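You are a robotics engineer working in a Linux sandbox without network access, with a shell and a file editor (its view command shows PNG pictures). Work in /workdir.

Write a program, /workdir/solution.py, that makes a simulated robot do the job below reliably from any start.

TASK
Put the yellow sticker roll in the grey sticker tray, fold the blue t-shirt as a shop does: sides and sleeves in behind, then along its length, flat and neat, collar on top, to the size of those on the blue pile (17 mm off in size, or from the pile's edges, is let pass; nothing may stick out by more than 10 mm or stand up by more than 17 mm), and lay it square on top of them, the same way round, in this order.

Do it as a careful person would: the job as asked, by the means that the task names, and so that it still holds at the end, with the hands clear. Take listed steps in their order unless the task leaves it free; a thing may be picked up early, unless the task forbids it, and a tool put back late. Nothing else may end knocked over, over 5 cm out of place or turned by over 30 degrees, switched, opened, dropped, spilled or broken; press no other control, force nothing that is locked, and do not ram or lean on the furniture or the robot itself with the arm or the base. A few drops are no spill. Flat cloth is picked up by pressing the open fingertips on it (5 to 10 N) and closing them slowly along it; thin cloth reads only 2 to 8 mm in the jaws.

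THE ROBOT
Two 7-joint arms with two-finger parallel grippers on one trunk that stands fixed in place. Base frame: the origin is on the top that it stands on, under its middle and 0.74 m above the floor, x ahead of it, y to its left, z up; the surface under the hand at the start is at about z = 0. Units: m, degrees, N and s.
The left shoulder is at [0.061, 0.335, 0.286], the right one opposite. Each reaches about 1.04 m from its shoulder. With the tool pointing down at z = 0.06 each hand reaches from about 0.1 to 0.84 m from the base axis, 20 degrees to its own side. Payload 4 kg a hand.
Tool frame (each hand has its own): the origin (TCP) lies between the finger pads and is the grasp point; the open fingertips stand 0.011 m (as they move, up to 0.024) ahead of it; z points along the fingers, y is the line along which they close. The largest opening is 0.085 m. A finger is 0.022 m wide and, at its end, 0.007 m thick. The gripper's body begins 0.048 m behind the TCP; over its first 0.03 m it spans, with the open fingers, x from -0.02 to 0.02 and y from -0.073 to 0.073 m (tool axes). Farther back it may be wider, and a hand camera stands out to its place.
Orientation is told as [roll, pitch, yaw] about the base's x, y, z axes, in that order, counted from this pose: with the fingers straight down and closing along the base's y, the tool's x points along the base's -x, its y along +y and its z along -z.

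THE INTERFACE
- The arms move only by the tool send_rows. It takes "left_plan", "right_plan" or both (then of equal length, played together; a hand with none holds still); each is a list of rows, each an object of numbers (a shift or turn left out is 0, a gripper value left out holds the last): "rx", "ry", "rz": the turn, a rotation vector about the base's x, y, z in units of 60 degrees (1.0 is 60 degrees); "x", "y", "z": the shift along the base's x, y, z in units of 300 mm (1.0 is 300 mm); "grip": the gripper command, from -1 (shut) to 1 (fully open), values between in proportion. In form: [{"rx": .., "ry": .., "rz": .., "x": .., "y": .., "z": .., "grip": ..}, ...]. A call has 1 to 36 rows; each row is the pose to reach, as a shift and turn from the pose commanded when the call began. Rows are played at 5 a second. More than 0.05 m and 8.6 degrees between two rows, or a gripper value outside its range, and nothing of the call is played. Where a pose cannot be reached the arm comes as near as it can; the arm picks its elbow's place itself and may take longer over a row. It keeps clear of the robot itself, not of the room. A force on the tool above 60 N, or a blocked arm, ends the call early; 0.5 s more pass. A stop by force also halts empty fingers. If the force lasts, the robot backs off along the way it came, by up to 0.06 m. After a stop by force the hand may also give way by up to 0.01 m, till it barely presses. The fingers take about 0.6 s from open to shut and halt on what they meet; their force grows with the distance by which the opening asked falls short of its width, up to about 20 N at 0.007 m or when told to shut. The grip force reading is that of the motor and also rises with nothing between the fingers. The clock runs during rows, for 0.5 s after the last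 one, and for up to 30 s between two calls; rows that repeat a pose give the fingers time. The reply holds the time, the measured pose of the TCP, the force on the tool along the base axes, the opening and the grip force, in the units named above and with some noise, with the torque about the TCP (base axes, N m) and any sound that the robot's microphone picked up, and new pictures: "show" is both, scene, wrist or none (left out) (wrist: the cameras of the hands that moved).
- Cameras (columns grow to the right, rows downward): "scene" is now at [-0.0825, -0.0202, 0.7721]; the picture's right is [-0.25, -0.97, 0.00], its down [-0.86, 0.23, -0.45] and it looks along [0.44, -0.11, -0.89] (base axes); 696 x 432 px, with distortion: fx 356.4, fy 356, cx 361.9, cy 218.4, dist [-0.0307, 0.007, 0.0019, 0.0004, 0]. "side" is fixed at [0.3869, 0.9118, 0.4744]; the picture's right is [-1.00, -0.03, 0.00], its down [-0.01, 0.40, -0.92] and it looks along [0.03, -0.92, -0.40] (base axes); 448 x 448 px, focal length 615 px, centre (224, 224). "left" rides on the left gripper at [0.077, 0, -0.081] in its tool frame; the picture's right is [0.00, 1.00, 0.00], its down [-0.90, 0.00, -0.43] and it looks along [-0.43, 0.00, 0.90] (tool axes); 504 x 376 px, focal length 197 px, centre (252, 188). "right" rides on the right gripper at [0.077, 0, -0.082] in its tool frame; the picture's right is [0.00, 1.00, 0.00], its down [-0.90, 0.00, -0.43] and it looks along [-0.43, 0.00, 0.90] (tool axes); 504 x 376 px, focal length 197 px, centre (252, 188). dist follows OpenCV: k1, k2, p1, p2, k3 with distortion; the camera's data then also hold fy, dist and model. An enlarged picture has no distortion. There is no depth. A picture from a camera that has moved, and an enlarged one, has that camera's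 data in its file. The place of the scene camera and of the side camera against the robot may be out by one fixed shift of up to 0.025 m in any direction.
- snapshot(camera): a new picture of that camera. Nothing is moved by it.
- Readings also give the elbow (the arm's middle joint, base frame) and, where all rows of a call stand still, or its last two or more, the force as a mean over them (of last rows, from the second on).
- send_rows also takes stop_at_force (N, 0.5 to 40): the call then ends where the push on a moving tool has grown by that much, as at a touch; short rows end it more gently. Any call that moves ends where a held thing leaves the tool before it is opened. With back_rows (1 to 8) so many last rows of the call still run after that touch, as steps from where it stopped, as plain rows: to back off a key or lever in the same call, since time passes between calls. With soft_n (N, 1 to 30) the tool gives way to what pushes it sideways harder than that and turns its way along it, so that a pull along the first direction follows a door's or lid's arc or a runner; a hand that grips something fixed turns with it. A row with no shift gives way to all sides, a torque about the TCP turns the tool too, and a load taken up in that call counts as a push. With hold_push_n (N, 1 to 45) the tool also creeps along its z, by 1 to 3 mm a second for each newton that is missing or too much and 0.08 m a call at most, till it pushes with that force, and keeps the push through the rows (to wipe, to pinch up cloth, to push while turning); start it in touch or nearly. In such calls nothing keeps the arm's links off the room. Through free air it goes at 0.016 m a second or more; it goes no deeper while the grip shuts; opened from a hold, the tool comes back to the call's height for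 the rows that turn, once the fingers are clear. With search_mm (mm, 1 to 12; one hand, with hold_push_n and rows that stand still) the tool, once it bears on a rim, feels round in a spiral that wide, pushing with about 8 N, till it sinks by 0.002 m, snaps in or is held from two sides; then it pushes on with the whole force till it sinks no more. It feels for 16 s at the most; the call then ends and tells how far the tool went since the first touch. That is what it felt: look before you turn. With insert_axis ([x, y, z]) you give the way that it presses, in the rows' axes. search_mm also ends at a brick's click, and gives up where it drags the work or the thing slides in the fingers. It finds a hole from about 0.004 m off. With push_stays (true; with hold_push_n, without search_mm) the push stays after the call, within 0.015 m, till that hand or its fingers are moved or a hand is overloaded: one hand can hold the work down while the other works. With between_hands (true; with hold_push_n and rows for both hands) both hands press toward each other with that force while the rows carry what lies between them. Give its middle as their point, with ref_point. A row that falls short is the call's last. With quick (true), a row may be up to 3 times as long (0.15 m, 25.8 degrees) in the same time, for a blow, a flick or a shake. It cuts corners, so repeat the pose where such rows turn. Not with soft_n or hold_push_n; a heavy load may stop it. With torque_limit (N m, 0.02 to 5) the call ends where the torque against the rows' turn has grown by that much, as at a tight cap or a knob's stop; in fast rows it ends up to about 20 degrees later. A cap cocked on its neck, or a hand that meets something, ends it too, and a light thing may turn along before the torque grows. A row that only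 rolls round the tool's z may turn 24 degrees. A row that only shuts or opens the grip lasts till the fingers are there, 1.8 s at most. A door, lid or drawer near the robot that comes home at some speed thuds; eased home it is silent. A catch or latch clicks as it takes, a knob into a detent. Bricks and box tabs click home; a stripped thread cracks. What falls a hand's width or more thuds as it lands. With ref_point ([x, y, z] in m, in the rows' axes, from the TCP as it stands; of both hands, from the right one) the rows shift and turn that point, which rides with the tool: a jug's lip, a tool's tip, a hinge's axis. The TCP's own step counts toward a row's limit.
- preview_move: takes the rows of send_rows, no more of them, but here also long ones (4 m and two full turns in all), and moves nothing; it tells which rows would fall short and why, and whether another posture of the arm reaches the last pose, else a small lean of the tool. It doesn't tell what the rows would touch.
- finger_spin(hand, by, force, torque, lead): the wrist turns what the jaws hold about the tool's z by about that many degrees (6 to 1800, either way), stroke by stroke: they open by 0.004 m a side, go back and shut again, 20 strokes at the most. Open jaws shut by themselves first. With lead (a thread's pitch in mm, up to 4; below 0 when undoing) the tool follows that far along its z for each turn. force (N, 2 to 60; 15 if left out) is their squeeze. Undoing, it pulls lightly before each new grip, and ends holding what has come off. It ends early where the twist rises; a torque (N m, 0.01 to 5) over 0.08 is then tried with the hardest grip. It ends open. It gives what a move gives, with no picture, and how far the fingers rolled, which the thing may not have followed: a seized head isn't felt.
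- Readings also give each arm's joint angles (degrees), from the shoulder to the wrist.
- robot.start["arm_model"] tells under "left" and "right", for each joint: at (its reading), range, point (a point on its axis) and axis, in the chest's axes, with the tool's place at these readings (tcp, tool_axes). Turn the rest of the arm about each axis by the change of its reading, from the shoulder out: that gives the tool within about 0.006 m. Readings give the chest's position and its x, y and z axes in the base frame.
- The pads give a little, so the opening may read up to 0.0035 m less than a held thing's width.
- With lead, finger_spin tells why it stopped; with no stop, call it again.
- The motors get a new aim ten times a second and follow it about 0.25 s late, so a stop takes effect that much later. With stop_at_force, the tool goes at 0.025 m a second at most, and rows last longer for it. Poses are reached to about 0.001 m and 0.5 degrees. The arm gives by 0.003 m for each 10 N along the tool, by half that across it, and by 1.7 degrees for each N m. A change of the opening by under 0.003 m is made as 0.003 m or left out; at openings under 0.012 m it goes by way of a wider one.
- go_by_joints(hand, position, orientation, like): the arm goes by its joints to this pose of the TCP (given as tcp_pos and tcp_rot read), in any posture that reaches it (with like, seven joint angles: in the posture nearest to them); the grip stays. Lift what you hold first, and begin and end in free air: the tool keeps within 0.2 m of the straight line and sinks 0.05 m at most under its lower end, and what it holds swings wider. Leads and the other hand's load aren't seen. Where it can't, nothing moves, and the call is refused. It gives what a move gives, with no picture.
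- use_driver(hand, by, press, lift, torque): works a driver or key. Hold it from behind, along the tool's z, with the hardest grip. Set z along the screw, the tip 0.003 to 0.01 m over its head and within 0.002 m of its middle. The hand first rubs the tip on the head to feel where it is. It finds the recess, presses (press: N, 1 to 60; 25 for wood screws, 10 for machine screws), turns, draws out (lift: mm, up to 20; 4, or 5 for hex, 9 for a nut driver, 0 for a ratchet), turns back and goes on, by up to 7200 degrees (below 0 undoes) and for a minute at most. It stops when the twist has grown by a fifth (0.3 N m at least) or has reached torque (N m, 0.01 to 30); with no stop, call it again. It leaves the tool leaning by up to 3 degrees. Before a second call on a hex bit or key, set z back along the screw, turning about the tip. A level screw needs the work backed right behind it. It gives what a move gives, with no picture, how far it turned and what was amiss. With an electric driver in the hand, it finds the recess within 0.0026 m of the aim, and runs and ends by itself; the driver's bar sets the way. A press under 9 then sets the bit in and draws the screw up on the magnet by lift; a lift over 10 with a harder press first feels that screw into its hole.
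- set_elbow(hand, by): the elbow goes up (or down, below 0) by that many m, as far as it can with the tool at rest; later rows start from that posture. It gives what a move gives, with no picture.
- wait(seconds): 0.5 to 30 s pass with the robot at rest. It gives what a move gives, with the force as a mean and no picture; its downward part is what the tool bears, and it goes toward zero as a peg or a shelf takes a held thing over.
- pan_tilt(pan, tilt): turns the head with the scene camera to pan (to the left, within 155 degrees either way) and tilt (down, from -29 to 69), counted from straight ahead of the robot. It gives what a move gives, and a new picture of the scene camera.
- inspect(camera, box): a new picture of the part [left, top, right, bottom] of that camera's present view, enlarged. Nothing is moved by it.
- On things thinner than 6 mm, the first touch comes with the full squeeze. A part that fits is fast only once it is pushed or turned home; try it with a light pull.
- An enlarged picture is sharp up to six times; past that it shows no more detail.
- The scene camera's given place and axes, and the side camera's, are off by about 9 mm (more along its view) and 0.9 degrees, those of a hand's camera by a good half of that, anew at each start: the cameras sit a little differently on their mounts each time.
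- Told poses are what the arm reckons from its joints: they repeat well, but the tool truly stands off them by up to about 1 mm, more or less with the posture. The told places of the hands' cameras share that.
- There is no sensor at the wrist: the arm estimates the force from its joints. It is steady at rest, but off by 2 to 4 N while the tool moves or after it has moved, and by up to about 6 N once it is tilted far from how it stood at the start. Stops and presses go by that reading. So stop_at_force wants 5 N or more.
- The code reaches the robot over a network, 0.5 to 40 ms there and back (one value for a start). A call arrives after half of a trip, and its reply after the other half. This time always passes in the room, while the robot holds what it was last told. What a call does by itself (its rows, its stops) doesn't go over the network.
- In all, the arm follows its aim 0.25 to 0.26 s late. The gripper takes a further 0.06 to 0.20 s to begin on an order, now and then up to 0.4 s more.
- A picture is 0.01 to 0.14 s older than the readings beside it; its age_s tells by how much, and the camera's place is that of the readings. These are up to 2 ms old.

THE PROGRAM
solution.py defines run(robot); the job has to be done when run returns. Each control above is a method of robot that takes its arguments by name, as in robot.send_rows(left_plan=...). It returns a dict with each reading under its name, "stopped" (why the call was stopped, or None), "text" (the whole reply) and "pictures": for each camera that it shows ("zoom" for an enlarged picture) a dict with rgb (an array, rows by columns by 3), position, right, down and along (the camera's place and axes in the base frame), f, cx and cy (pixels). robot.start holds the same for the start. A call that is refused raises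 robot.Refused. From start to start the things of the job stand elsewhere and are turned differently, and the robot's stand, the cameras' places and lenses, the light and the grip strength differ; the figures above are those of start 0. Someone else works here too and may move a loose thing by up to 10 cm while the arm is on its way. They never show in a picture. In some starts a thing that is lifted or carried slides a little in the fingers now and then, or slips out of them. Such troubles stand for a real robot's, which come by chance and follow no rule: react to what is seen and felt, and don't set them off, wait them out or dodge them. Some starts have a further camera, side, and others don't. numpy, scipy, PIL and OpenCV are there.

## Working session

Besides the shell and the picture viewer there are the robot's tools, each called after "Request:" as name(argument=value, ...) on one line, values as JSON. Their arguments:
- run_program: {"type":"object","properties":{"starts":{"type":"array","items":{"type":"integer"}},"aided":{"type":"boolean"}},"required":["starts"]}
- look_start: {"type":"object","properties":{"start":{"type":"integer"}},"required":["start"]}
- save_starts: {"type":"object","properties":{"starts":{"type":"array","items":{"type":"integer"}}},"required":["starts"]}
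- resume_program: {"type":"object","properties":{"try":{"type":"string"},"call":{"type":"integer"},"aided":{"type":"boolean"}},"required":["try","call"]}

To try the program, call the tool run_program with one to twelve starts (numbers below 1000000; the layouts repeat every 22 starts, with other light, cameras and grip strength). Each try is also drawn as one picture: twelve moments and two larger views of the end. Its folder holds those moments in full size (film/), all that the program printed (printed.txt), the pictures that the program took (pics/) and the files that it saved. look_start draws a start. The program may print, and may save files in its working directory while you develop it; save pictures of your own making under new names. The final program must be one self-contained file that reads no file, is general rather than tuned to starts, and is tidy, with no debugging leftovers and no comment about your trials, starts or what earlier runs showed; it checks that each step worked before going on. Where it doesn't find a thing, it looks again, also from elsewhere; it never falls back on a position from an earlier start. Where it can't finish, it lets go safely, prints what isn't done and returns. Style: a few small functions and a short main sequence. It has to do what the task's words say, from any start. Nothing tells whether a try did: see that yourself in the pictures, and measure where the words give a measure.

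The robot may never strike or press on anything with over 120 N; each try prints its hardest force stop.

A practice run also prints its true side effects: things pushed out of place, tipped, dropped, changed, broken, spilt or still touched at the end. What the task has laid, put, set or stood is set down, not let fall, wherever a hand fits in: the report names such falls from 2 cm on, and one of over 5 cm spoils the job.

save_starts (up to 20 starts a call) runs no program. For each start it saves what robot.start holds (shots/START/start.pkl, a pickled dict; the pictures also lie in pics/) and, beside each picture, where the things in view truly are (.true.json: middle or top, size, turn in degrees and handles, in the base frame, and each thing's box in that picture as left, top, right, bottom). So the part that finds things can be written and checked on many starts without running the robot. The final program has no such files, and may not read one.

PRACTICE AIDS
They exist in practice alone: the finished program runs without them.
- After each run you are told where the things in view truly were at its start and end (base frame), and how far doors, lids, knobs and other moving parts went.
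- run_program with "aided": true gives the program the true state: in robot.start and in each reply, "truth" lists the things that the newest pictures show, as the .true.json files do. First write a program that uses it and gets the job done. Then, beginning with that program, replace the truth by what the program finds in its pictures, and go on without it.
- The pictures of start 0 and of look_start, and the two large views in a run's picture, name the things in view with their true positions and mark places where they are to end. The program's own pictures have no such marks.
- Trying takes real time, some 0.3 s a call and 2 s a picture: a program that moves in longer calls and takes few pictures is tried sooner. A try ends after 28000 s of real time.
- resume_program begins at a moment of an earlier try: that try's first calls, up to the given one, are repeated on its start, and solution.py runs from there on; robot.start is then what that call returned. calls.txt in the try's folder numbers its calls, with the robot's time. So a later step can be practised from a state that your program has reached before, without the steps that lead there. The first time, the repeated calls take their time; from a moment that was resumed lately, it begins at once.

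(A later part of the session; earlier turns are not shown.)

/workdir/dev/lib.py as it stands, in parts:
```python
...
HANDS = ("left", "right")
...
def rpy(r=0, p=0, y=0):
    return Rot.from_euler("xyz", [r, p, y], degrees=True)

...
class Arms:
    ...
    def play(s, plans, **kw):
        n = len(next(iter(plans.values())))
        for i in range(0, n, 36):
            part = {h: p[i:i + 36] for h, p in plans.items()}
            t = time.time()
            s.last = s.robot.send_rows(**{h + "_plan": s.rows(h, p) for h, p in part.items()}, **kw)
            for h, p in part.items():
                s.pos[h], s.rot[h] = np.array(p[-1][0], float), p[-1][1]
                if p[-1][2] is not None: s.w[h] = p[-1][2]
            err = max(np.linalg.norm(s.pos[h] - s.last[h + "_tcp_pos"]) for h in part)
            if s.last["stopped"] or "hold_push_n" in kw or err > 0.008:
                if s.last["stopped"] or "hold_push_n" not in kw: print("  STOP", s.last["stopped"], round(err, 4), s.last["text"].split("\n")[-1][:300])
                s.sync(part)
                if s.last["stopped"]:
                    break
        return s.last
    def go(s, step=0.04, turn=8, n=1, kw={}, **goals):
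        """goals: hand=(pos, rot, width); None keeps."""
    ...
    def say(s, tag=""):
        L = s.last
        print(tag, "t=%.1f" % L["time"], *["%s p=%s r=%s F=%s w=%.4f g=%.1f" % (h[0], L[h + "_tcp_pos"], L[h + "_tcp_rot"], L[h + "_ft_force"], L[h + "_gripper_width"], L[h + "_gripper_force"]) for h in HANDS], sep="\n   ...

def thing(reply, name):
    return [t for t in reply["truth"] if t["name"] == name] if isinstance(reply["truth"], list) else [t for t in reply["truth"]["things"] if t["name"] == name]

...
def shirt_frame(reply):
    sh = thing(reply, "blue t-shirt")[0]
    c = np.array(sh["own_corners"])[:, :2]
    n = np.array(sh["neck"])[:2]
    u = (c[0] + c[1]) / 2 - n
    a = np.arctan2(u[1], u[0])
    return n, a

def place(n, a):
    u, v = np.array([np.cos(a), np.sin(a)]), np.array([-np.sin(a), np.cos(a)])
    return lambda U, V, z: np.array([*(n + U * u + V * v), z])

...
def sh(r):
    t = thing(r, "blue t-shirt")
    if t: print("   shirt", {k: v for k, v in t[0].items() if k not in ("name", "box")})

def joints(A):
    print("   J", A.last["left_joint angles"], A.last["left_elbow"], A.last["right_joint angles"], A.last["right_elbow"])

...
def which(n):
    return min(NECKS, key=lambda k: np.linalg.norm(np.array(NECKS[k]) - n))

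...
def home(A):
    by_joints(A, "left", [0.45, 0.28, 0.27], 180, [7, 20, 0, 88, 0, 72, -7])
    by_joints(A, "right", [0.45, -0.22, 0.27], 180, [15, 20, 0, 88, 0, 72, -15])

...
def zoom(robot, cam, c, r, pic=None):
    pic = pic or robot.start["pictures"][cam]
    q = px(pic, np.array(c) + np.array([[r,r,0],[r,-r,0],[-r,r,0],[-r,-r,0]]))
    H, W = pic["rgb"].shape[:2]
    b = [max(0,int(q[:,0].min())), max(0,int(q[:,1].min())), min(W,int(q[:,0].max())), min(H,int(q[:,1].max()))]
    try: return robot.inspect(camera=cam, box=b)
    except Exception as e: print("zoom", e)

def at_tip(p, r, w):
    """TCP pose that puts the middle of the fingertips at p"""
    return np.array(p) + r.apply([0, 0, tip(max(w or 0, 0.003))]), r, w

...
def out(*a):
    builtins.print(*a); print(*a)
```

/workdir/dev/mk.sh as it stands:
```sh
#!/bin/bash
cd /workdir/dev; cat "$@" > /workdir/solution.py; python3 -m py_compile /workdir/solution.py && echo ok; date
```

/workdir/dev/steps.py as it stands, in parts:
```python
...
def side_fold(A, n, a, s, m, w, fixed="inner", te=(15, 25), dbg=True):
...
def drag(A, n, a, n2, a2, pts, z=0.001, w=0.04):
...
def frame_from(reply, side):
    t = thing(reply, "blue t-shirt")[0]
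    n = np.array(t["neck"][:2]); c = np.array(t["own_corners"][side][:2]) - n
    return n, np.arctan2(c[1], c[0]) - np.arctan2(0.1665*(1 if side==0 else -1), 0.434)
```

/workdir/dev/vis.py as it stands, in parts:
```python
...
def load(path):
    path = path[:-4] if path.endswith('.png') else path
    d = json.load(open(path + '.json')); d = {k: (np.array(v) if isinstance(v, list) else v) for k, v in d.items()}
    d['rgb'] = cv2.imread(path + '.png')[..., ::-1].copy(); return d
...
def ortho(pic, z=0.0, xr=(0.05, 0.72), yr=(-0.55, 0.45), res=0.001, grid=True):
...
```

Request:
run_program(starts=[0,1,2,3,6,7,8,11], aided=true)

```text
start 0: the program ran to its end; ended at 55 s after 27 calls; force stops 0; side effects: none; picture: runs/006_start0/film.png
truly, at the start (base frame, m): yellow sticker roll middle [0.539, 0.252, 0.054], turned 94.0 degrees; day tray top [0.266, 0.289, 0.004], turned 103.0 degrees; blue t-shirt middle [0.389, -0.1, 0.002], its own corners (two of the hem, then the upper outer ends) [[0.62, 0.067, 0.002], [0.62, -0.266, 0.002], [0.274, -0.352, 0.003], [0.274, 0.152, 0.003]], the middle of its top edge [0.186, -0.1, 0.002], 100% lying open; folded blue t-shirt middle [0.513, 0.246, 0.031], turned 95.0 degrees; folded blue t-shirt middle [0.511, 0.251, 0.01], turned 93.0 degrees; pliers middle [0.27, 0.588, 0.068], turned 170.0 degrees; grey sticker tray middle [0.266, 0.289, 0.011], turned 103.0 degrees
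truly, at the end (base frame, m): yellow sticker roll middle [0.539, 0.252, 0.054], turned 94.0 degrees; day tray top [0.266, 0.289, 0.004], turned 103.0 degrees; blue t-shirt middle [0.376, -0.049, 0.006], its own corners (two of the hem, then the upper outer ends) [[0.599, -0.01, 0.016], [0.6, -0.09, 0.023], [0.263, -0.004, 0.017], [0.267, -0.085, 0.016]], the middle of its top edge [0.175, -0.053, 0.002], 54% lying open; grey sticker tray middle [0.266, 0.289, 0.011], turned 103.0 degrees; folded blue t-shirt middle [0.513, 0.246, 0.031], turned 95.0 degrees; folded blue t-shirt middle [0.511, 0.251, 0.01], turned 93.0 degrees; pliers middle [0.27, 0.588, 0.068], turned 170.0 degrees
variant 0.03 0.026 inner 0.06
pinch 0.0021 0.0036
after drag [ 0.171 -0.046] 0.1
pinch 0.0032 0.004
288.6058361530304

start 1: the program ran to its end; ended at 51 s after 27 calls; force stops 0; side effects: none; picture: runs/006_start1/film.png
truly, at the start (base frame, m): yellow sticker roll middle [0.475, 0.289, 0.054], turned 96.0 degrees; day tray top [0.227, 0.338, 0.004], turned 99.0 degrees; blue t-shirt middle [0.372, -0.134, 0.002], its own corners (two of the hem, then the upper outer ends) [[0.596, 0.042, 0.002], [0.61, -0.29, 0.002], [0.268, -0.391, 0.003], [0.246, 0.113, 0.003]], the middle of its top edge [0.169, -0.143, 0.002], 100% lying open; folded blue t-shirt middle [0.449, 0.281, 0.031], turned 98.0 degrees; folded blue t-shirt middle [0.447, 0.285, 0.01], turned 95.0 degrees; pliers middle [0.22, 0.588, 0.068], turned 170.0 degrees; grey sticker tray middle [0.227, 0.338, 0.011], turned 99.0 degrees; steel parts dish middle [0.24, 0.74, 0.081], turned 90.0 degrees
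truly, at the end (base frame, m): yellow sticker roll middle [0.475, 0.289, 0.054], turned 96.0 degrees; day tray top [0.227, 0.338, 0.004], turned 99.0 degrees; blue t-shirt middle [0.372, -0.054, 0.007], its own corners (two of the hem, then the upper outer ends) [[0.595, -0.018, 0.017], [0.601, -0.131, 0.007], [0.263, -0.009, 0.016], [0.264, -0.091, 0.012]], the middle of its top edge [0.171, -0.053, 0.002], 56% lying open; folded blue t-shirt middle [0.449, 0.281, 0.031], turned 98.0 degrees; folded blue t-shirt middle [0.447, 0.285, 0.01], turned 95.0 degrees; grey sticker tray middle [0.227, 0.338, 0.011], turned 99.0 degrees; pliers middle [0.22, 0.588, 0.068], turned 170.0 degrees; bench power supply plug middle [0.0, 0.512, 0.145], turned 180.0 degrees
variant 0.025 0.021 inner 0.06
pinch 0.0024 0.0029
after drag [ 0.172 -0.046] -0.2
pinch 0.002 0.0
275.9582099914551

start 2: the program ran to its end; ended at 49 s after 27 calls; force stops 0; side effects: none; picture: runs/006_start2/film.png
truly, at the start (base frame, m): yellow sticker roll middle [0.531, 0.292, 0.054], turned 93.0 degrees; day tray top [0.185, 0.23, 0.004], turned 97.0 degrees; blue t-shirt middle [0.363, -0.133, 0.002], its own corners (two of the hem, then the upper outer ends) [[0.591, 0.038, 0.002], [0.598, -0.295, 0.002], [0.253, -0.388, 0.003], [0.243, 0.117, 0.003]], the middle of its top edge [0.16, -0.137, 0.002], 100% lying open; folded blue t-shirt middle [0.505, 0.285, 0.031], turned 94.0 degrees; folded blue t-shirt middle [0.503, 0.292, 0.01], turned 91.0 degrees; grey sticker tray middle [0.185, 0.23, 0.011], turned 97.0 degrees; pliers middle [0.27, 0.588, 0.068], turned 170.0 degrees
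truly, at the end (base frame, m): yellow sticker roll middle [0.531, 0.292, 0.054], turned 93.0 degrees; day tray top [0.185, 0.23, 0.004], turned 97.0 degrees; blue t-shirt middle [0.379, -0.064, 0.007], its own corners (two of the hem, then the upper outer ends) [[0.599, -0.075, 0.016], [0.603, -0.079, 0.017], [0.26, -0.01, 0.021], [0.258, -0.097, 0.017]], the middle of its top edge [0.182, -0.051, 0.002], 50% lying open; grey sticker tray middle [0.185, 0.23, 0.011], turned 97.0 degrees; folded blue t-shirt middle [0.505, 0.285, 0.031], turned 94.0 degrees; folded blue t-shirt middle [0.503, 0.292, 0.01], turned 91.0 degrees; pliers middle [0.27, 0.588, 0.068], turned 170.0 degrees
variant 0.024 0.034 outer 0.0
pinch 0.0032 0.0038
after drag [ 0.172 -0.048] 0.4
pinch 0.0028 0.0035
290.8357906341553

start 3: the program ran to its end; ended at 50 s after 27 calls; force stops 0; side effects: none; picture: runs/006_start3/film.png
truly, at the start (base frame, m): yellow sticker roll middle [0.532, 0.219, 0.054], turned 94.0 degrees; day tray top [0.222, 0.251, 0.004], turned 120.0 degrees; blue t-shirt middle [0.362, -0.177, 0.002], its own corners (two of the hem, then the upper outer ends) [[0.601, -0.021, 0.002], [0.585, -0.354, 0.002], [0.235, -0.423, 0.003], [0.259, 0.081, 0.003]], the middle of its top edge [0.159, -0.167, 0.002], 100% lying open; folded blue t-shirt middle [0.506, 0.212, 0.031], turned 95.0 degrees; folded blue t-shirt middle [0.504, 0.217, 0.01], turned 93.0 degrees; pliers middle [0.27, 0.538, 0.068], turned 170.0 degrees; grey sticker tray middle [0.222, 0.251, 0.011], turned 120.0 degrees
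truly, at the end (base frame, m): yellow sticker roll middle [0.532, 0.219, 0.054], turned 94.0 degrees; day tray top [0.222, 0.251, 0.004], turned 120.0 degrees; blue t-shirt middle [0.372, -0.055, 0.007], its own corners (two of the hem, then the upper outer ends) [[0.593, -0.023, 0.009], [0.6, -0.149, 0.006], [0.263, -0.01, 0.018], [0.265, -0.093, 0.014]], the middle of its top edge [0.171, -0.051, 0.002], 56% lying open; grey sticker tray middle [0.222, 0.251, 0.011], turned 120.0 degrees; folded blue t-shirt middle [0.506, 0.212, 0.031], turned 95.0 degrees; folded blue t-shirt middle [0.504, 0.217, 0.01], turned 93.0 degrees; pliers middle [0.27, 0.538, 0.068], turned 170.0 degrees; bench power supply cord middle [0.056, 0.581, 0.069]
variant 0.03 0.026 inner 0.0
pinch 0.0029 0.0035
after drag [ 0.171 -0.047] -0.2
pinch 0.0026 0.0016
283.817018032074

start 6: the program ran to its end; ended at 54 s after 27 calls; force stops 0; side effects: none; picture: runs/006_start6/film.png
truly, at the start (base frame, m): yellow sticker roll middle [0.493, 0.213, 0.054], turned 91.0 degrees; day tray top [0.238, 0.244, 0.004], turned 76.0 degrees; blue t-shirt middle [0.313, -0.14, 0.002], its own corners (two of the hem, then the upper outer ends) [[0.528, 0.046, 0.002], [0.559, -0.285, 0.002], [0.222, -0.402, 0.003], [0.176, 0.1, 0.003]], the middle of its top edge [0.111, -0.159, 0.002], 100% lying open; folded blue t-shirt middle [0.467, 0.208, 0.031], turned 92.0 degrees; folded blue t-shirt middle [0.468, 0.216, 0.01], turned 89.0 degrees; grey sticker tray middle [0.238, 0.244, 0.011], turned 76.0 degrees; pliers middle [0.22, 0.588, 0.068], turned 170.0 degrees
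truly, at the end (base frame, m): yellow sticker roll middle [0.493, 0.213, 0.054], turned 91.0 degrees; day tray top [0.238, 0.244, 0.004], turned 76.0 degrees; blue t-shirt middle [0.372, -0.052, 0.006], its own corners (two of the hem, then the upper outer ends) [[0.598, -0.014, 0.018], [0.597, -0.087, 0.015], [0.263, -0.007, 0.016], [0.27, -0.08, 0.013]], the middle of its top edge [0.171, -0.054, 0.002], 55% lying open; grey sticker tray middle [0.238, 0.244, 0.011], turned 76.0 degrees; folded blue t-shirt middle [0.467, 0.208, 0.031], turned 92.0 degrees; folded blue t-shirt middle [0.468, 0.216, 0.01], turned 89.0 degrees; pliers middle [0.22, 0.588, 0.068], turned 170.0 degrees
variant 0.027 0.03 inner 0.06
pinch 0.0025 0.0035
after drag [ 0.171 -0.048] 0.0
pinch 0.0027 0.0035
307.5874710083008

start 7: the program ran to its end; ended at 49 s after 27 calls; force stops 0; side effects: none; picture: runs/006_start7/film.png
truly, at the start (base frame, m): yellow sticker roll middle [0.52, 0.192, 0.054], turned 79.0 degrees; day tray top [0.176, 0.225, 0.004], turned 82.0 degrees; blue t-shirt middle [0.38, -0.191, 0.002], its own corners (two of the hem, then the upper outer ends) [[0.629, -0.052, 0.002], [0.591, -0.383, 0.002], [0.238, -0.429, 0.003], [0.294, 0.072, 0.003]], the middle of its top edge [0.178, -0.169, 0.002], 100% lying open; folded blue t-shirt middle [0.493, 0.193, 0.031], turned 80.0 degrees; folded blue t-shirt middle [0.496, 0.205, 0.01], turned 77.0 degrees; grey sticker tray middle [0.176, 0.225, 0.011], turned 82.0 degrees
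truly, at the end (base frame, m): yellow sticker roll middle [0.52, 0.192, 0.054], turned 79.0 degrees; day tray top [0.176, 0.225, 0.004], turned 82.0 degrees; blue t-shirt middle [0.371, -0.053, 0.007], its own corners (two of the hem, then the upper outer ends) [[0.6, 0.02, 0.008], [0.599, -0.132, 0.008], [0.262, -0.008, 0.019], [0.263, -0.088, 0.016]], the middle of its top edge [0.171, -0.053, 0.002], 55% lying open; folded blue t-shirt middle [0.493, 0.193, 0.031], turned 80.0 degrees; grey sticker tray middle [0.176, 0.225, 0.011], turned 82.0 degrees; folded blue t-shirt middle [0.496, 0.205, 0.01], turned 77.0 degrees; pliers middle [0.27, 0.538, 0.068], turned 170.0 degrees; bench power supply cord middle [0.057, 0.581, 0.069]
variant 0.022 0.02 inner 0.06
pinch 0.0023 0.0
after drag [ 0.172 -0.046] -0.4
pinch 0.0023 0.0005
219.45077419281006

start 8: the program ran to its end; ended at 50 s after 27 calls; force stops 0; side effects: none; picture: runs/006_start8/film.png
truly, at the start (base frame, m): yellow sticker roll middle [0.523, 0.24, 0.054], turned 93.0 degrees; day tray top [0.195, 0.248, 0.004], turned 87.0 degrees; blue t-shirt middle [0.389, -0.192, 0.002], its own corners (two of the hem, then the upper outer ends) [[0.631, -0.042, 0.002], [0.609, -0.374, 0.002], [0.257, -0.436, 0.003], [0.291, 0.067, 0.003]], the middle of its top edge [0.187, -0.179, 0.002], 100% lying open; folded blue t-shirt middle [0.497, 0.234, 0.031], turned 94.0 degrees; folded blue t-shirt middle [0.496, 0.24, 0.01], turned 91.0 degrees; pliers middle [0.27, 0.538, 0.068], turned 170.0 degrees; grey sticker tray middle [0.195, 0.248, 0.011], turned 87.0 degrees
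truly, at the end (base frame, m): yellow sticker roll middle [0.523, 0.24, 0.054], turned 93.0 degrees; day tray top [0.195, 0.248, 0.004], turned 87.0 degrees; blue t-shirt middle [0.374, -0.054, 0.007], its own corners (two of the hem, then the upper outer ends) [[0.599, -0.009, 0.01], [0.602, -0.148, 0.006], [0.265, -0.012, 0.018], [0.269, -0.093, 0.014]], the middle of its top edge [0.172, -0.052, 0.002], 57% lying open; grey sticker tray middle [0.195, 0.248, 0.011], turned 87.0 degrees; folded blue t-shirt middle [0.497, 0.234, 0.031], turned 94.0 degrees; folded blue t-shirt middle [0.496, 0.24, 0.01], turned 91.0 degrees; pliers middle [0.27, 0.538, 0.068], turned 170.0 degrees; bench power supply cord middle [0.056, 0.581, 0.069]
variant 0.025 0.021 inner 0.0
pinch 0.0027 0.0011
after drag [ 0.172 -0.048] 0.2
pinch 0.0024 0.0016
243.95244574546814

start 11: the program ran to its end; ended at 51 s after 27 calls; force stops 0; side effects: none; picture: runs/006_start11/film.png
truly, at the start (base frame, m): yellow sticker roll middle [0.522, 0.201, 0.054], turned 97.0 degrees; day tray top [0.216, 0.253, 0.004], turned 69.0 degrees; blue t-shirt middle [0.406, -0.174, 0.002], its own corners (two of the hem, then the upper outer ends) [[0.636, -0.006, 0.002], [0.639, -0.339, 0.002], [0.293, -0.427, 0.003], [0.289, 0.077, 0.003]], the middle of its top edge [0.203, -0.175, 0.002], 100% lying open; folded blue t-shirt middle [0.497, 0.193, 0.031], turned 98.0 degrees; folded blue t-shirt middle [0.495, 0.196, 0.01], turned 95.0 degrees; grey sticker tray middle [0.216, 0.253, 0.011], turned 69.0 degrees; pliers middle [0.27, 0.538, 0.068], turned 170.0 degrees
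truly, at the end (base frame, m): yellow sticker roll middle [0.522, 0.201, 0.054], turned 97.0 degrees; day tray top [0.216, 0.253, 0.004], turned 69.0 degrees; blue t-shirt middle [0.379, -0.059, 0.007], its own corners (two of the hem, then the upper outer ends) [[0.601, -0.055, 0.017], [0.601, -0.082, 0.017], [0.264, -0.008, 0.018], [0.261, -0.102, 0.012]], the middle of its top edge [0.179, -0.05, 0.002], 53% lying open; grey sticker tray middle [0.216, 0.253, 0.011], turned 69.0 degrees; folded blue t-shirt middle [0.497, 0.193, 0.031], turned 98.0 degrees; folded blue t-shirt middle [0.495, 0.196, 0.01], turned 95.0 degrees; pliers middle [0.27, 0.538, 0.068], turned 170.0 degrees; bench power supply cord middle [0.057, 0.581, 0.069]
variant 0.027 0.027 outer 0.06
pinch 0.0025 0.004
after drag [ 0.172 -0.047] 0.1
pinch 0.0025 0.0044
292.64879083633423
```

```bash
cd /workdir/runs; ls 006_start0 006_start0/pics | grep -v json | tr '\n' ' '; python3 - <<'E'
import sys,glob; sys.path.insert(0,'/workdir/dev')
from vis import *
ims=[]
for s in (0,1,2,3,6,7,8,11):
    f=sorted(glob.glob(f'/workdir/runs/006_start{s}/pics/*_zoom.png'))[-2]
    im=ortho(load(f),0.005,(0.13,0.67),(-0.19,0.11),0.0008,grid=False); cv2.putText(im,str(s),(5,20),0,0.7,(0,255,255),2); ims.append(im)
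cv2.imwrite('/workdir/pics/a.png',np.vstack([np.hstack(ims[:4]),np.hstack(ims[4:])]))
E
```

```text
006_start0: calls.txt film film.png log.txt pics printed.txt solution.py  006_start0/pics: 000_left.png 000_right.png 000_scene.png 000_side.png 010_zoom.png 013_zoom.png 014_left.png 014_right.png 014_scene.png 020_left.png 020_right.png 020_scene.png 026_zoom.png 029_zoom.png 030_left.png 030_right.png 030_scene.png 032_right.png 032_scene.png 033_zoom.png 034_zoom.png 
```

View /workdir/pics/a.png

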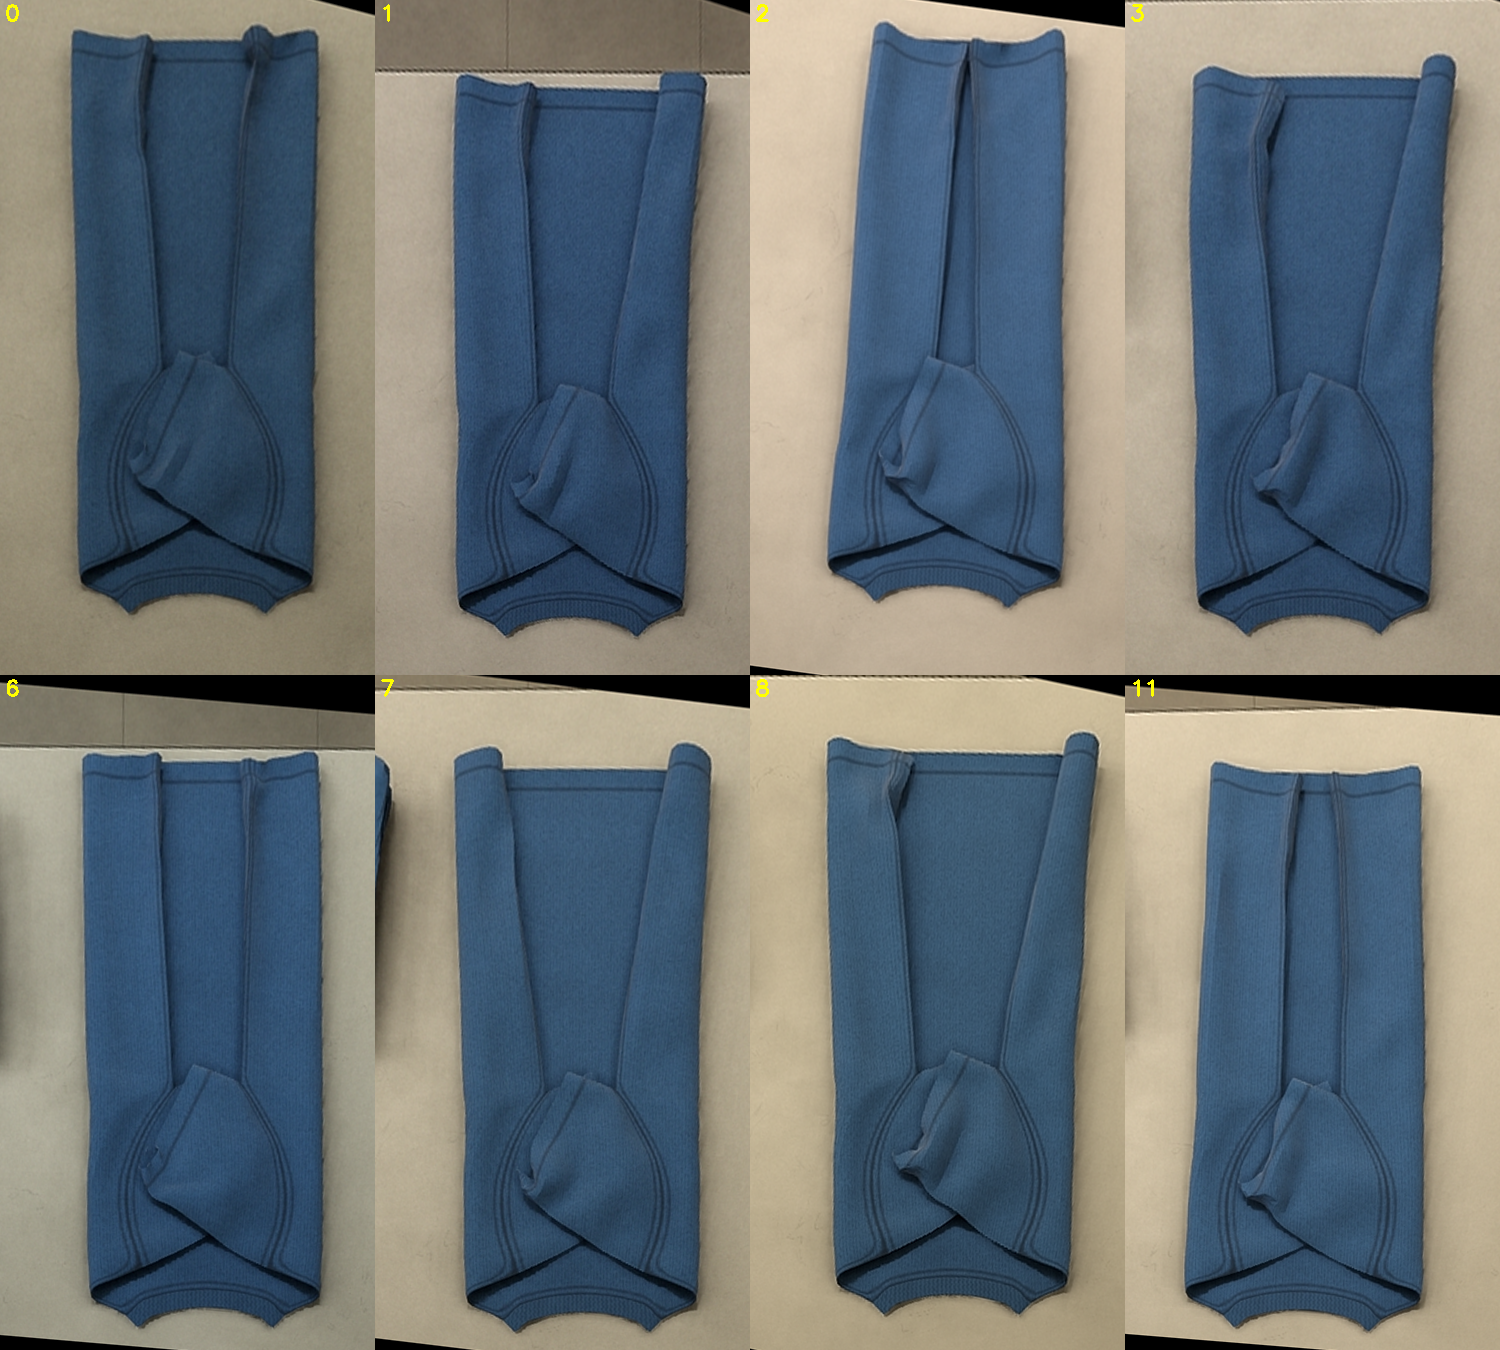

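```bash
cd /workdir/dev; tail -5 ../runs/006_start0/calls.txt; cat >> steps.py <<'E'

def length_fold(A, n, a, m=0.030, w=0.034, vv=0.062, lean=6, H=0.72, uf=0.040):
    robot = A.robot; P = place(n, a); yaw = np.degrees(a)
    S = {"left": 1, "right": -1}
    R = lambda h, t=0: rpy(0,0,yaw)*rpy(-S[h]*lean,0,0)*rpy(0,t,0)*rpy(0,0,-90*S[h])
    u0 = 0.434 - m
    pose = lambda h, ww, dz: at_tip(P(u0 + max(ww,0.006)/2, S[h]*vv, dz), R(h), ww)
    A.go(**{h: at_tip(P(u0-0.03, S[h]*0.10, 0.12), R(h), w) for h in HANDS}); A.say("turned"); joints(A)
    A.go(**{h: pose(h,w,0.016) for h in HANDS})
    A.go(n=1, **{h: pose(h,w,0.003) for h in HANDS}); A.say("press")
    for h in HANDS: robot.inspect(camera=h, box=[170,130,334,290])
    A.play({h: [pose(h,ww,0.003) for ww in [*np.linspace(w,0.014,5)[1:], 0]] for h in HANDS})
    A.say("pinch"); out("pinch", A.last["left_gripper_width"], A.last["right_gripper_width"])
    for h in HANDS: robot.inspect(camera=h, box=[170,130,334,290])
    L = (u0 - uf)/2
    arc = lambda h, t: at_tip(P(u0 + (uf-u0)*t, S[h]*vv, 0.004 + H*L*np.sin(np.pi*t) + 0.02*t), R(h), None)
    A.play({h: [arc(h,t) for t in np.linspace(0,0.5,11)[1:]] for h in HANDS}); A.say("mid"); sideview(robot)
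    A.play({h: [arc(h,t) for t in np.linspace(0.5,1,11)[1:]] for h in HANDS}); A.say("laid"); joints(A); sideview(robot)
    if A.last["stopped"]: out("STOP", A.last["stopped"][:80])
    A.play({h: [(A.pos[h]+A.rot[h].apply([0,0,d]),A.rot[h],0.024) for d in (0,0.02,0.05,0.08)] for h in HANDS}, show="both"); A.say("free"); sh(A.last)

def sideview(robot, box=(0,110,400,400)):
    robot.inspect(camera="side", box=list(box))
E
cat > e5.py <<'E'
def run(robot):
    A = Arms(robot); T0=time.time()
    t = thing(robot.start, "blue t-shirt")[0]
    n, a = np.array(t["neck"][:2]) + [-0.003, 0.003], 0.0
    length_fold(A, n, a)
    A.go(left=([0.33,0.25,0.2],rpy(0,0,-90)), right=([0.4,-0.25,0.25],rpy(0,0,130)), kw=dict(show="both")); A.say(); joints(A); sh(A.last)
    zoom(robot,"scene",[0.28,-0.045,0],0.16,A.last["pictures"]["scene"])
    zoom(robot,"side",[0.28,-0.045,0],0.16,dict(position=np.array([0.3869, 0.9118, 0.4744]),right=np.array([-0.9995, -0.0308, 0.0]),down=np.array([-0.0124, 0.4013, -0.9159]),along=np.array([0.0282, -0.9154, -0.4015]),f=615,cx=224,cy=224,rgb=np.zeros((448,448,3))))
    out(time.time()-T0)
E
./mk.sh lib.py steps.py e5.py
```

```text
23 50.1 s send_rows
24 53.3 s send_rows
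25 54.8 s send_rows
26 54.8 s inspect
27 54.9 s inspect
ok
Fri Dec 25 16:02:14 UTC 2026
```

Request:
resume_program(try="runs/006_start0", call=32, aided=true)

```text
refused: call: 1 to 27 in that try
```

Request:
resume_program(try="runs/006_start0", call=25, aided=true)

```text
start 0: the program crashed; ended at 59 s after 6 calls; force stops 0; side effects: none; picture: runs/007_start0/film.png
truly, at the start (base frame, m): yellow sticker roll middle [0.539, 0.252, 0.054], turned 94.0 degrees; day tray top [0.266, 0.289, 0.004], turned 103.0 degrees; blue t-shirt middle [0.389, -0.1, 0.002], its own corners (two of the hem, then the upper outer ends) [[0.62, 0.067, 0.002], [0.62, -0.266, 0.002], [0.274, -0.352, 0.003], [0.274, 0.152, 0.003]], the middle of its top edge [0.186, -0.1, 0.002], 100% lying open; folded blue t-shirt middle [0.513, 0.246, 0.031], turned 95.0 degrees; folded blue t-shirt middle [0.511, 0.251, 0.01], turned 93.0 degrees; pliers middle [0.27, 0.588, 0.068], turned 170.0 degrees; grey sticker tray middle [0.266, 0.289, 0.011], turned 103.0 degrees
truly, at the end (base frame, m): yellow sticker roll middle [0.539, 0.252, 0.054], turned 94.0 degrees; day tray top [0.266, 0.289, 0.004], turned 103.0 degrees; blue t-shirt middle [0.376, -0.049, 0.006], its own corners (two of the hem, then the upper outer ends) [[0.599, -0.01, 0.016], [0.6, -0.09, 0.023], [0.263, -0.004, 0.017], [0.267, -0.085, 0.016]], the middle of its top edge [0.175, -0.053, 0.002], 54% lying open; folded blue t-shirt middle [0.513, 0.246, 0.031], turned 95.0 degrees; folded blue t-shirt middle [0.511, 0.251, 0.01], turned 93.0 degrees; grey sticker tray middle [0.266, 0.289, 0.011], turned 103.0 degrees
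Traceback (most recent call last):
  File "solution.py", line 200, in run
    length_fold(A, n, a)
    ~~~~~~~~~~~^^^^^^^^^
  File "solution.py", line 184, in length_fold
    A.play({h: [pose(h,ww,0.003) for ww in [*np.linspace(w,0.014,5)[1:], 0]] for h in HANDS})
    ~~~~~~^^^^^^^^^^^^^^^^^^^^^^^^^^^^^^^^^^^^^^^^^^^^^^^^^^^^^^^^^^^^^^^^^^^^^^^^^^^^^^^^^^^
  File "solution.py", line 41, in play
    s.last = s.robot.send_rows(**{h + "_plan": s.rows(h, p) for h, p in part.items()}, **kw)
             ~~~~~~~~~~~~~~~~~^^^^^^^^^^^^^^^^^^^^^^^^^^^^^^^^^^^^^^^^^^^^^^^^^^^^^^^^^^^^^^
Refused: row 1 steps farther than a row can; nothing moved
```

```bash
cd /workdir/runs; d=$(ls -d 0* | tail -1); echo $d; cut -c1-260 $d/log.txt; ls $d/pics | grep png | tr '\n' ' '; cat ../runs/006_start0/calls.txt | tr '\n' ';'
```

```text
007_start0
  STOP None 0.1568 head pan, tilt: [-14.6, 63.1]
turned | t=57.0 | l p=[0.4324, 0.1565, 0.1718] r=[1.0, -2.7, -137.4] F=[-0.4, 0.1, 0.6] w=0.0248 g=0.1 | r p=[0.4989, -0.2008, 0.1961] r=[-1.0, -2.9, 135.1] F=[0.1, -0.6, 1.4] w=0.0252 g=0.2
   J [65.9, 79.5, 119.4, 106.4, 109.1, -117.1, -175.3] [0.243, -0.042, 0.3569] [18.0, 26.5, 5.7, 93.5, -6.3, 60.9, -54.7] [0.2409, -0.277, 0.6622]
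  STOP None 0.2514 head pan, tilt: [-14.6, 63.1]
  STOP None 0.2581 head pan, tilt: [-14.6, 63.1]
press | t=59.0 | l p=[0.4336, 0.1563, 0.171] r=[1.3, -3.1, -136.9] F=[-0.2, 0.3, 1.1] w=0.0336 g=0.2 | r p=[0.5236, -0.1776, 0.1528] r=[-1.1, -4.2, 123.3] F=[-1.8, -1.1, 0.9] w=0.0344 g=0.0
033_right.png 033_scene.png 037_zoom.png 038_zoom.png 1 7.6 s go_by_joints;2 16.2 s go_by_joints;3 19.3 s send_rows;4 21.0 s send_rows;5 21.8 s send_rows;6 23.7 s send_rows;7 23.7 s inspect;8 27.0 s send_rows;9 27.0 s inspect;10 29.3 s send_rows;11 31.0 s send_rows;12 31.7 s send_rows;13 33.0 s send_rows;14 34.8 s send_rows;15 36.3 s send_rows;16 40.2 s send_rows;17 41.8 s send_rows;18 43.1 s send_rows;19 45.0 s send_rows;20 45.0 s inspect;21 48.6 s send_rows;22 48.6 s inspect;23 50.1 s send_rows;24 53.3 s send_rows;25 54.8 s send_rows;26 54.8 s inspect;27 54.9 s inspect;
```

```bash
cd /workdir/runs; grep -E "^   J|STOP" 006_start0/log.txt 006_start8/log.txt | cut -c1-200; grep -E "press|dragged" 006_start0/log.txt | cut -c1-250
```

```text
006_start0/log.txt:   J [3.4, 14.0, -4.6, 97.5, 1.2, 68.5, -8.4] [0.1611, 0.3289, 0.6942] [11.9, 15.5, -4.6, 95.3, 1.1, 69.1, -16.5] [0.171, -0.3121, 0.6911]
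006_start0/log.txt:   J [32.7, 23.9, -7.4, 132.8, 7.7, 23.9, -46.7] [0.206, 0.243, 0.6709] [34.1, 58.4, -5.2, 55.1, 5.1, 66.9, -38.9] [0.36, -0.134, 0.507]
006_start0/log.txt:   J [65.0, 52.0, -2.6, 78.0, 7.0, 59.2, -70.7] [0.205, 0.032, 0.5451] [12.9, 52.5, -15.4, 81.2, -1.8, 41.8, -20.7] [0.3859, -0.261, 0.543]
006_start0/log.txt:  STOP None 0.0375 head pan, tilt: [-14.6, 63.1]
006_start0/log.txt:   J [53.7, 61.0, -39.9, 61.7, 37.0, 68.9, -91.0] [0.2822, 0.0392, 0.494] [11.0, 43.6, -6.6, 88.4, 6.4, 48.2, -20.3] [0.3448, -0.28, 0.5909]
006_start0/log.txt:   J [6.2, 50.0, -52.1, 135.2, 118.3, 20.8, -157.1] [0.378, 0.303, 0.5599] [38.6, 60.4, 6.1, 63.9, 15.7, 71.3, -41.5] [0.35, -0.106, 0.493]
006_start0/log.txt:   J [87.6, 14.0, 85.2, 125.2, 162.8, -54.9, -172.3] [0.0761, 0.223, 0.6932] [9.5, 15.8, -2.3, 99.1, 0.6, 65.4, -12.0] [0.1731, -0.3171, 0.691]
006_start8/log.txt:   J [4.8, 14.0, -2.9, 97.4, 0.7, 68.8, -7.6] [0.1611, 0.3271, 0.6941] [10.6, 15.7, -6.4, 95.2, 1.7, 69.3, -17.3] [0.172, -0.314, 0.6911]
006_start8/log.txt:   J [40.5, 29.6, -9.5, 120.1, 9.2, 30.9, -53.0] [0.2211, 0.2, 0.652] [25.5, 52.0, -3.9, 69.2, 3.8, 59.1, -33.9] [0.3611, -0.1919, 0.5449]
006_start8/log.txt:   J [68.4, 62.4, -4.2, 54.2, 8.3, 73.2, -70.1] [0.2019, -0.015, 0.481] [0.4, 49.6, -15.9, 88.6, -4.0, 39.3, -11.4] [0.379, -0.333, 0.5599]
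006_start8/log.txt:  STOP None 0.0362 head pan, tilt: [-11.9, 64.3]
006_start8/log.txt:   J [52.7, 62.7, -44.3, 60.2, 41.1, 71.3, -93.0] [0.291, 0.038, 0.4831] [10.5, 43.6, -6.2, 88.1, 5.8, 48.6, -18.7] [0.346, -0.2832, 0.591]
006_start8/log.txt:   J [5.0, 51.9, -55.1, 135.0, 115.8, 23.9, -154.2] [0.387, 0.309, 0.5491] [39.0, 60.7, 6.7, 63.2, 14.9, 71.6, -41.6] [0.3489, -0.103, 0.4908]
006_start8/log.txt:   J [-47.7, 37.0, -94.9, 122.0, 40.3, 67.4, -66.2] [0.2179, 0.522, 0.6261] [10.6, 15.6, -1.4, 99.2, 0.5, 65.2, -12.1] [0.1721, -0.315, 0.6911]
press | t=21.8 | l p=[0.2882, 0.1467, 0.0258] r=[0.0, 0.1, -179.9] F=[0.2, 1.4, 6.0] w=0.0260 g=0.0 | r p=[0.581, 0.0512, 0.026] r=[0.4, 0.1, 179.9] F=[-1.0, -2.0, 5.6] w=0.0260 g=0.6
dragpress | t=33.0 | l p=[0.2817, -0.0355, 0.0285] r=[0.4, 0.2, 179.8] F=[0.1, -0.5, 4.9] w=0.0189 g=1.7 | r p=[0.5211, -0.0446, 0.0284] r=[0.1, 0.1, 179.7] F=[-1.2, -1.4, 5.9] w=0.0185 g=0.1
dragged | t=34.8 | l p=[0.2612, 0.0135, 0.0284] r=[0.2, 0.1, 179.8] F=[1.2, -0.9, 4.1] w=0.0199 g=0.7 | r p=[0.5009, 0.0043, 0.0282] r=[0.2, 0.1, 179.7] F=[-0.9, -2.9, 5.2] w=0.0185 g=0.1
press | t=43.1 | l p=[0.2741, -0.2934, 0.0261] r=[0.0, 0.1, -179.9] F=[0.1, 0.3, 3.3] w=0.0256 g=0.7 | r p=[0.5675, -0.1948, 0.0261] r=[-0.3, 0.1, -179.6] F=[-0.6, -1.1, 6.5] w=0.0256 g=0.8
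```

```bash
cd /workdir/dev; python3 - <<'E'
s=open('lib.py').read()
s=s.replace('''s.last["text"].split("\\n")[-1][:300])''','''[l for l in s.last["text"].split("\\n") if not l.startswith(("left_","right_","time","chest","head"))])''')
open('lib.py','w').write(s)
s=open('steps.py').read()
i=s.index('def length_fold'); s=s[:i]
s+='''
def sideview(robot, box=(0,110,400,400)):
    robot.inspect(camera="side", box=list(box))

def roll_step(A, r, t):
    r, t = np.array(r), np.array(t)
    sh_ = np.array([0.06, 0.33])
    az = lambda p: np.degrees(np.arctan2(*(p[:2]-sh_)[::-1]))
    lean = np.degrees(np.arcsin(np.clip((0.31-np.linalg.norm(t[:2]-sh_))/0.31, 0.1, 0.55)))
    R = lambda p: rpy(0,0,az(p))*rpy(0,lean,0)*rpy(0,0,180)
    g = R(r).apply([0,0,0.012])
    A.go(left=(r+g+[0,0,0.07], R(r), 0.08)); A.go(left=(r+g+[0,0,0.002],)); A.go(n=2, left=(None,None,0.03)); A.say("roll"); joints(A)
    A.go(left=(r+g+[0,0,0.06],)); g = R(t).apply([0,0,0.012])
    A.go(left=(t+g+[0,0,0.10], R(t))); A.go(left=(t+g+[0,0,0.0145],), step=0.03); A.say("put"); joints(A)
    A.go(left=(None,None,0.062)); A.go(left=(t+g+[0.03,0,0.12],))

def length_fold(A, n, a, hands, m=0.030, w=0.034, vv=0.062, lean=4, H=0.72, uf=0.040, pull=0.0):
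    robot = A.robot; P = place(n, a); yaw = np.degrees(a)
    S = {"left": 1, "right": -1}
    R = lambda h, t=0: rpy(0,0,yaw)*rpy(-S[h]*lean,0,0)*rpy(0,t,0)*rpy(0,0,-90*S[h] if len(hands)==2 else 90)
    u0 = 0.434 - m
    pose = lambda h, ww, dz: at_tip(P(u0 + max(ww,0.006)/2, S[h]*vv, dz), R(h), ww)
    if len(hands)==1: A.go(right=([0.42,-0.28,0.2], rpy(0,0,180)))
    A.go(**{h: at_tip(P(u0-0.03, S[h]*(vv+0.03), 0.10), R(h), w) for h in hands}); A.say("turned"); joints(A)
    A.go(**{h: pose(h,w,0.018) for h in hands})
    z = 0.003 if len(hands)==2 else 0.0
    A.go(n=1, **{h: pose(h,w,z) for h in hands}); A.say("press")
    A.play({h: [pose(h,ww,z) for ww in [*np.linspace(w,0.014,5)[1:], 0]] for h in hands})
    A.say("pinch"); out("pinch", [A.last[h+"_gripper_width"] for h in hands])
    robot.inspect(camera="left", box=[130,110,374,290])
    L = (u0 - uf)/2
    if pull:
        ts = np.linspace(0,0.5,11)[1:]
        A.play({h: [at_tip(P(u0 + (pull-L)*2*t, S[h]*vv, 0.004 + H*L*np.sin(np.pi*t)+0.02*t), R(h), None) for t in ts] for h in hands}, show="scene"); sh(A.last)
        P = place(np.array(thing(A.last,"blue t-shirt")[0]["neck"][:2]), a)
        p0 = {h: A.pos[h].copy() for h in hands}
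    arc = lambda h, t: at_tip(P(u0 + (uf-u0)*t, S[h]*vv, 0.004 + H*L*np.sin(np.pi*t) + 0.02*t), R(h), None)
    if not pull: A.play({h: [arc(h,t) for t in np.linspace(0,0.5,11)[1:]] for h in hands})
    else: A.go(**{h: arc(h,0.55) for h in hands})
    A.say("mid"); sideview(robot)
    A.play({h: [arc(h,t) for t in np.linspace(0.55,1,10)] for h in hands}); A.say("laid"); joints(A); sideview(robot)
    if A.last["stopped"]: out("STOP", A.last["stopped"][:80])
    A.play({h: [(A.pos[h]+A.rot[h].apply([0,0,d]),A.rot[h],0.024) for d in (0,0.02,0.05,0.08)] for h in hands}); A.say("free")

def carry(A, n, a, ufold, pc, pyaw, m=0.04, w=0.05, tilt=27):
    robot = A.robot; P = place(n, a); yaw = np.degrees(a)
    R = lambda y, t, s: rpy(0,0,y)*rpy(0,t,0)*rpy(0,0,s)
    def pose(ww, dz):
        t = np.degrees(np.arcsin(0.006/(max(ww,0.014)+0.007)))
        return at_tip(P(ufold - m + max(ww,0.012)/2, 0, dz), R(yaw, t, -90), ww)
    A.go(left=pose(w,0.09)); A.go(left=pose(w,0.012)); A.go(n=1, left=pose(w,0.002)); A.say("press"); joints(A)
    A.play({"left": [pose(ww,0.002) for ww in [*np.linspace(w,0.016,6)[1:], 0]]}); A.say("grasp"); out("grasp", A.last["left_gripper_width"])
    robot.inspect(camera="left", box=[130,110,374,290])
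    Lh = 0.229 - m + 0.012
    A.go(step=0.02, left=at_tip(P(ufold-m-0.04,0,0.10), R(yaw,5,-90), None)); sideview(robot)
    A.go(step=0.025, left=at_tip(P(ufold-m-0.04,0,Lh+0.06), R(yaw,0,-90), None), kw=dict(show="scene")); sideview(robot)
    Q = place(np.array(pc[:2]) - 0.1145*np.array([np.cos(np.radians(pyaw)), np.sin(np.radians(pyaw))]), np.radians(pyaw))
    p0, p1 = A.pos["left"], at_tip(Q(-0.03,0,Lh+0.06), R(0,0,0), None)[0]
    A.play({"left": [(p0+(p1-p0)*t, R(yaw+(pyaw-yaw)*t,0,-90-180*t), None) for t in np.linspace(0,1,25)[1:]]}); A.say("turned"); joints(A); sideview(robot)
    A.go(n=2,left=at_tip(Q(-0.03,0,Lh+0.028), R(pyaw,0,90), None))
    path = []
    for t in np.linspace(0,1,16)[1:]:
        f = np.pi/2*t
        path.append(at_tip(Q(-0.03 + (0.229-m+0.012+0.03)*np.sin(f)**1.15, 0, 0.058 + (Lh+0.028-0.058)*np.cos(f)**1.15 if t<1 else 0.058), R(pyaw,tilt*min(1,1.5*t),90), None))
    A.play({"left": path[:7]}); sideview(robot)
    A.play({"left": path[7:]}); A.say("laid"); joints(A); sideview(robot)
    A.go(n=2,left=(None,None,0.03)); sideview(robot)
    A.go(step=0.02, left=(A.pos["left"]+[0.005,0,0.06], R(pyaw,10,90)))
    A.go(left=(A.pos["left"]+[-0.08,0.2,0.1], R(pyaw,0,90)), kw=dict(show="both")); sh(A.last); sideview(robot,(0,230,260,420))
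    zoom(robot,"scene",pc,0.16,A.last["pictures"]["scene"])
'''
open('steps.py','w').write(s)
E
cat > e6.py <<'E'
def run(robot):
    A = Arms(robot); T0=time.time()
    n, a = shirt_frame(robot.start)
    k = which(n)
    hands, pull, mm = {0:(HANDS,0,0.04), 2:(("left",),0,0.04), 3:(HANDS,0.15,0.04), 5:(HANDS,0,0.03), 8:(("left",),0,0.03), 7:(HANDS,0.15,0.03)}[k]
    out("variant", hands, pull, mm)
    pile = max(thing(robot.start,"folded blue t-shirt"), key=lambda t: t["centre"][2])
    home(A)
    roll_step(A, thing(robot.start,"yellow sticker roll")[0]["centre"], thing(robot.start,"day tray")[0]["top"])
    side_fold(A, n, a, 1, 0.027, 0.03, te=(10,15), dbg=False)
    n, a = frame_from(A.last, 1)
    n2, a2 = np.array([0.175,-0.045]), 0.0
    drag(A, n, a, n2, a2, {"left": (0.09, 0.06), "right": (0.33, 0.05)}, z=0.002, w=0.02)
    n, a = frame_from(A.last, 1)
    side_fold(A, n, a, -1, 0.027, 0.03, te=(0,25), dbg=False)
    n = np.array(thing(A.last,"blue t-shirt")[0]["neck"][:2]) + [-0.001, 0.003]
    length_fold(A, n, 0.0, hands, pull=pull, vv=0.062 if len(hands)==2 else 0, lean=4 if len(hands)==2 else 0)
    A.go(left=([0.40,0.15,0.2],rpy(0,0,-90) if len(hands)==2 else rpy(0,0,170)), right=([0.42,-0.27,0.22],rpy(0,0,150)), kw=dict(show="both")); A.say(); joints(A); sh(A.last)
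    n = np.array(thing(A.last,"blue t-shirt")[0]["neck"][:2])
    zoom(robot,"scene",[n[0]+0.11,-0.045,0],0.16,A.last["pictures"]["scene"])
    if len(hands)==1: A.go(left=(None,rpy(0,0,-110)))
    carry(A, n, 0.0, 0.215, pile["centre"], pile["yaw"]-90, m=mm, w=mm+0.01)
    out(time.time()-T0)
E
./mk.sh lib.py steps.py e6.py
```

```text
ok
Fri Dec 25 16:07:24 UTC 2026
```

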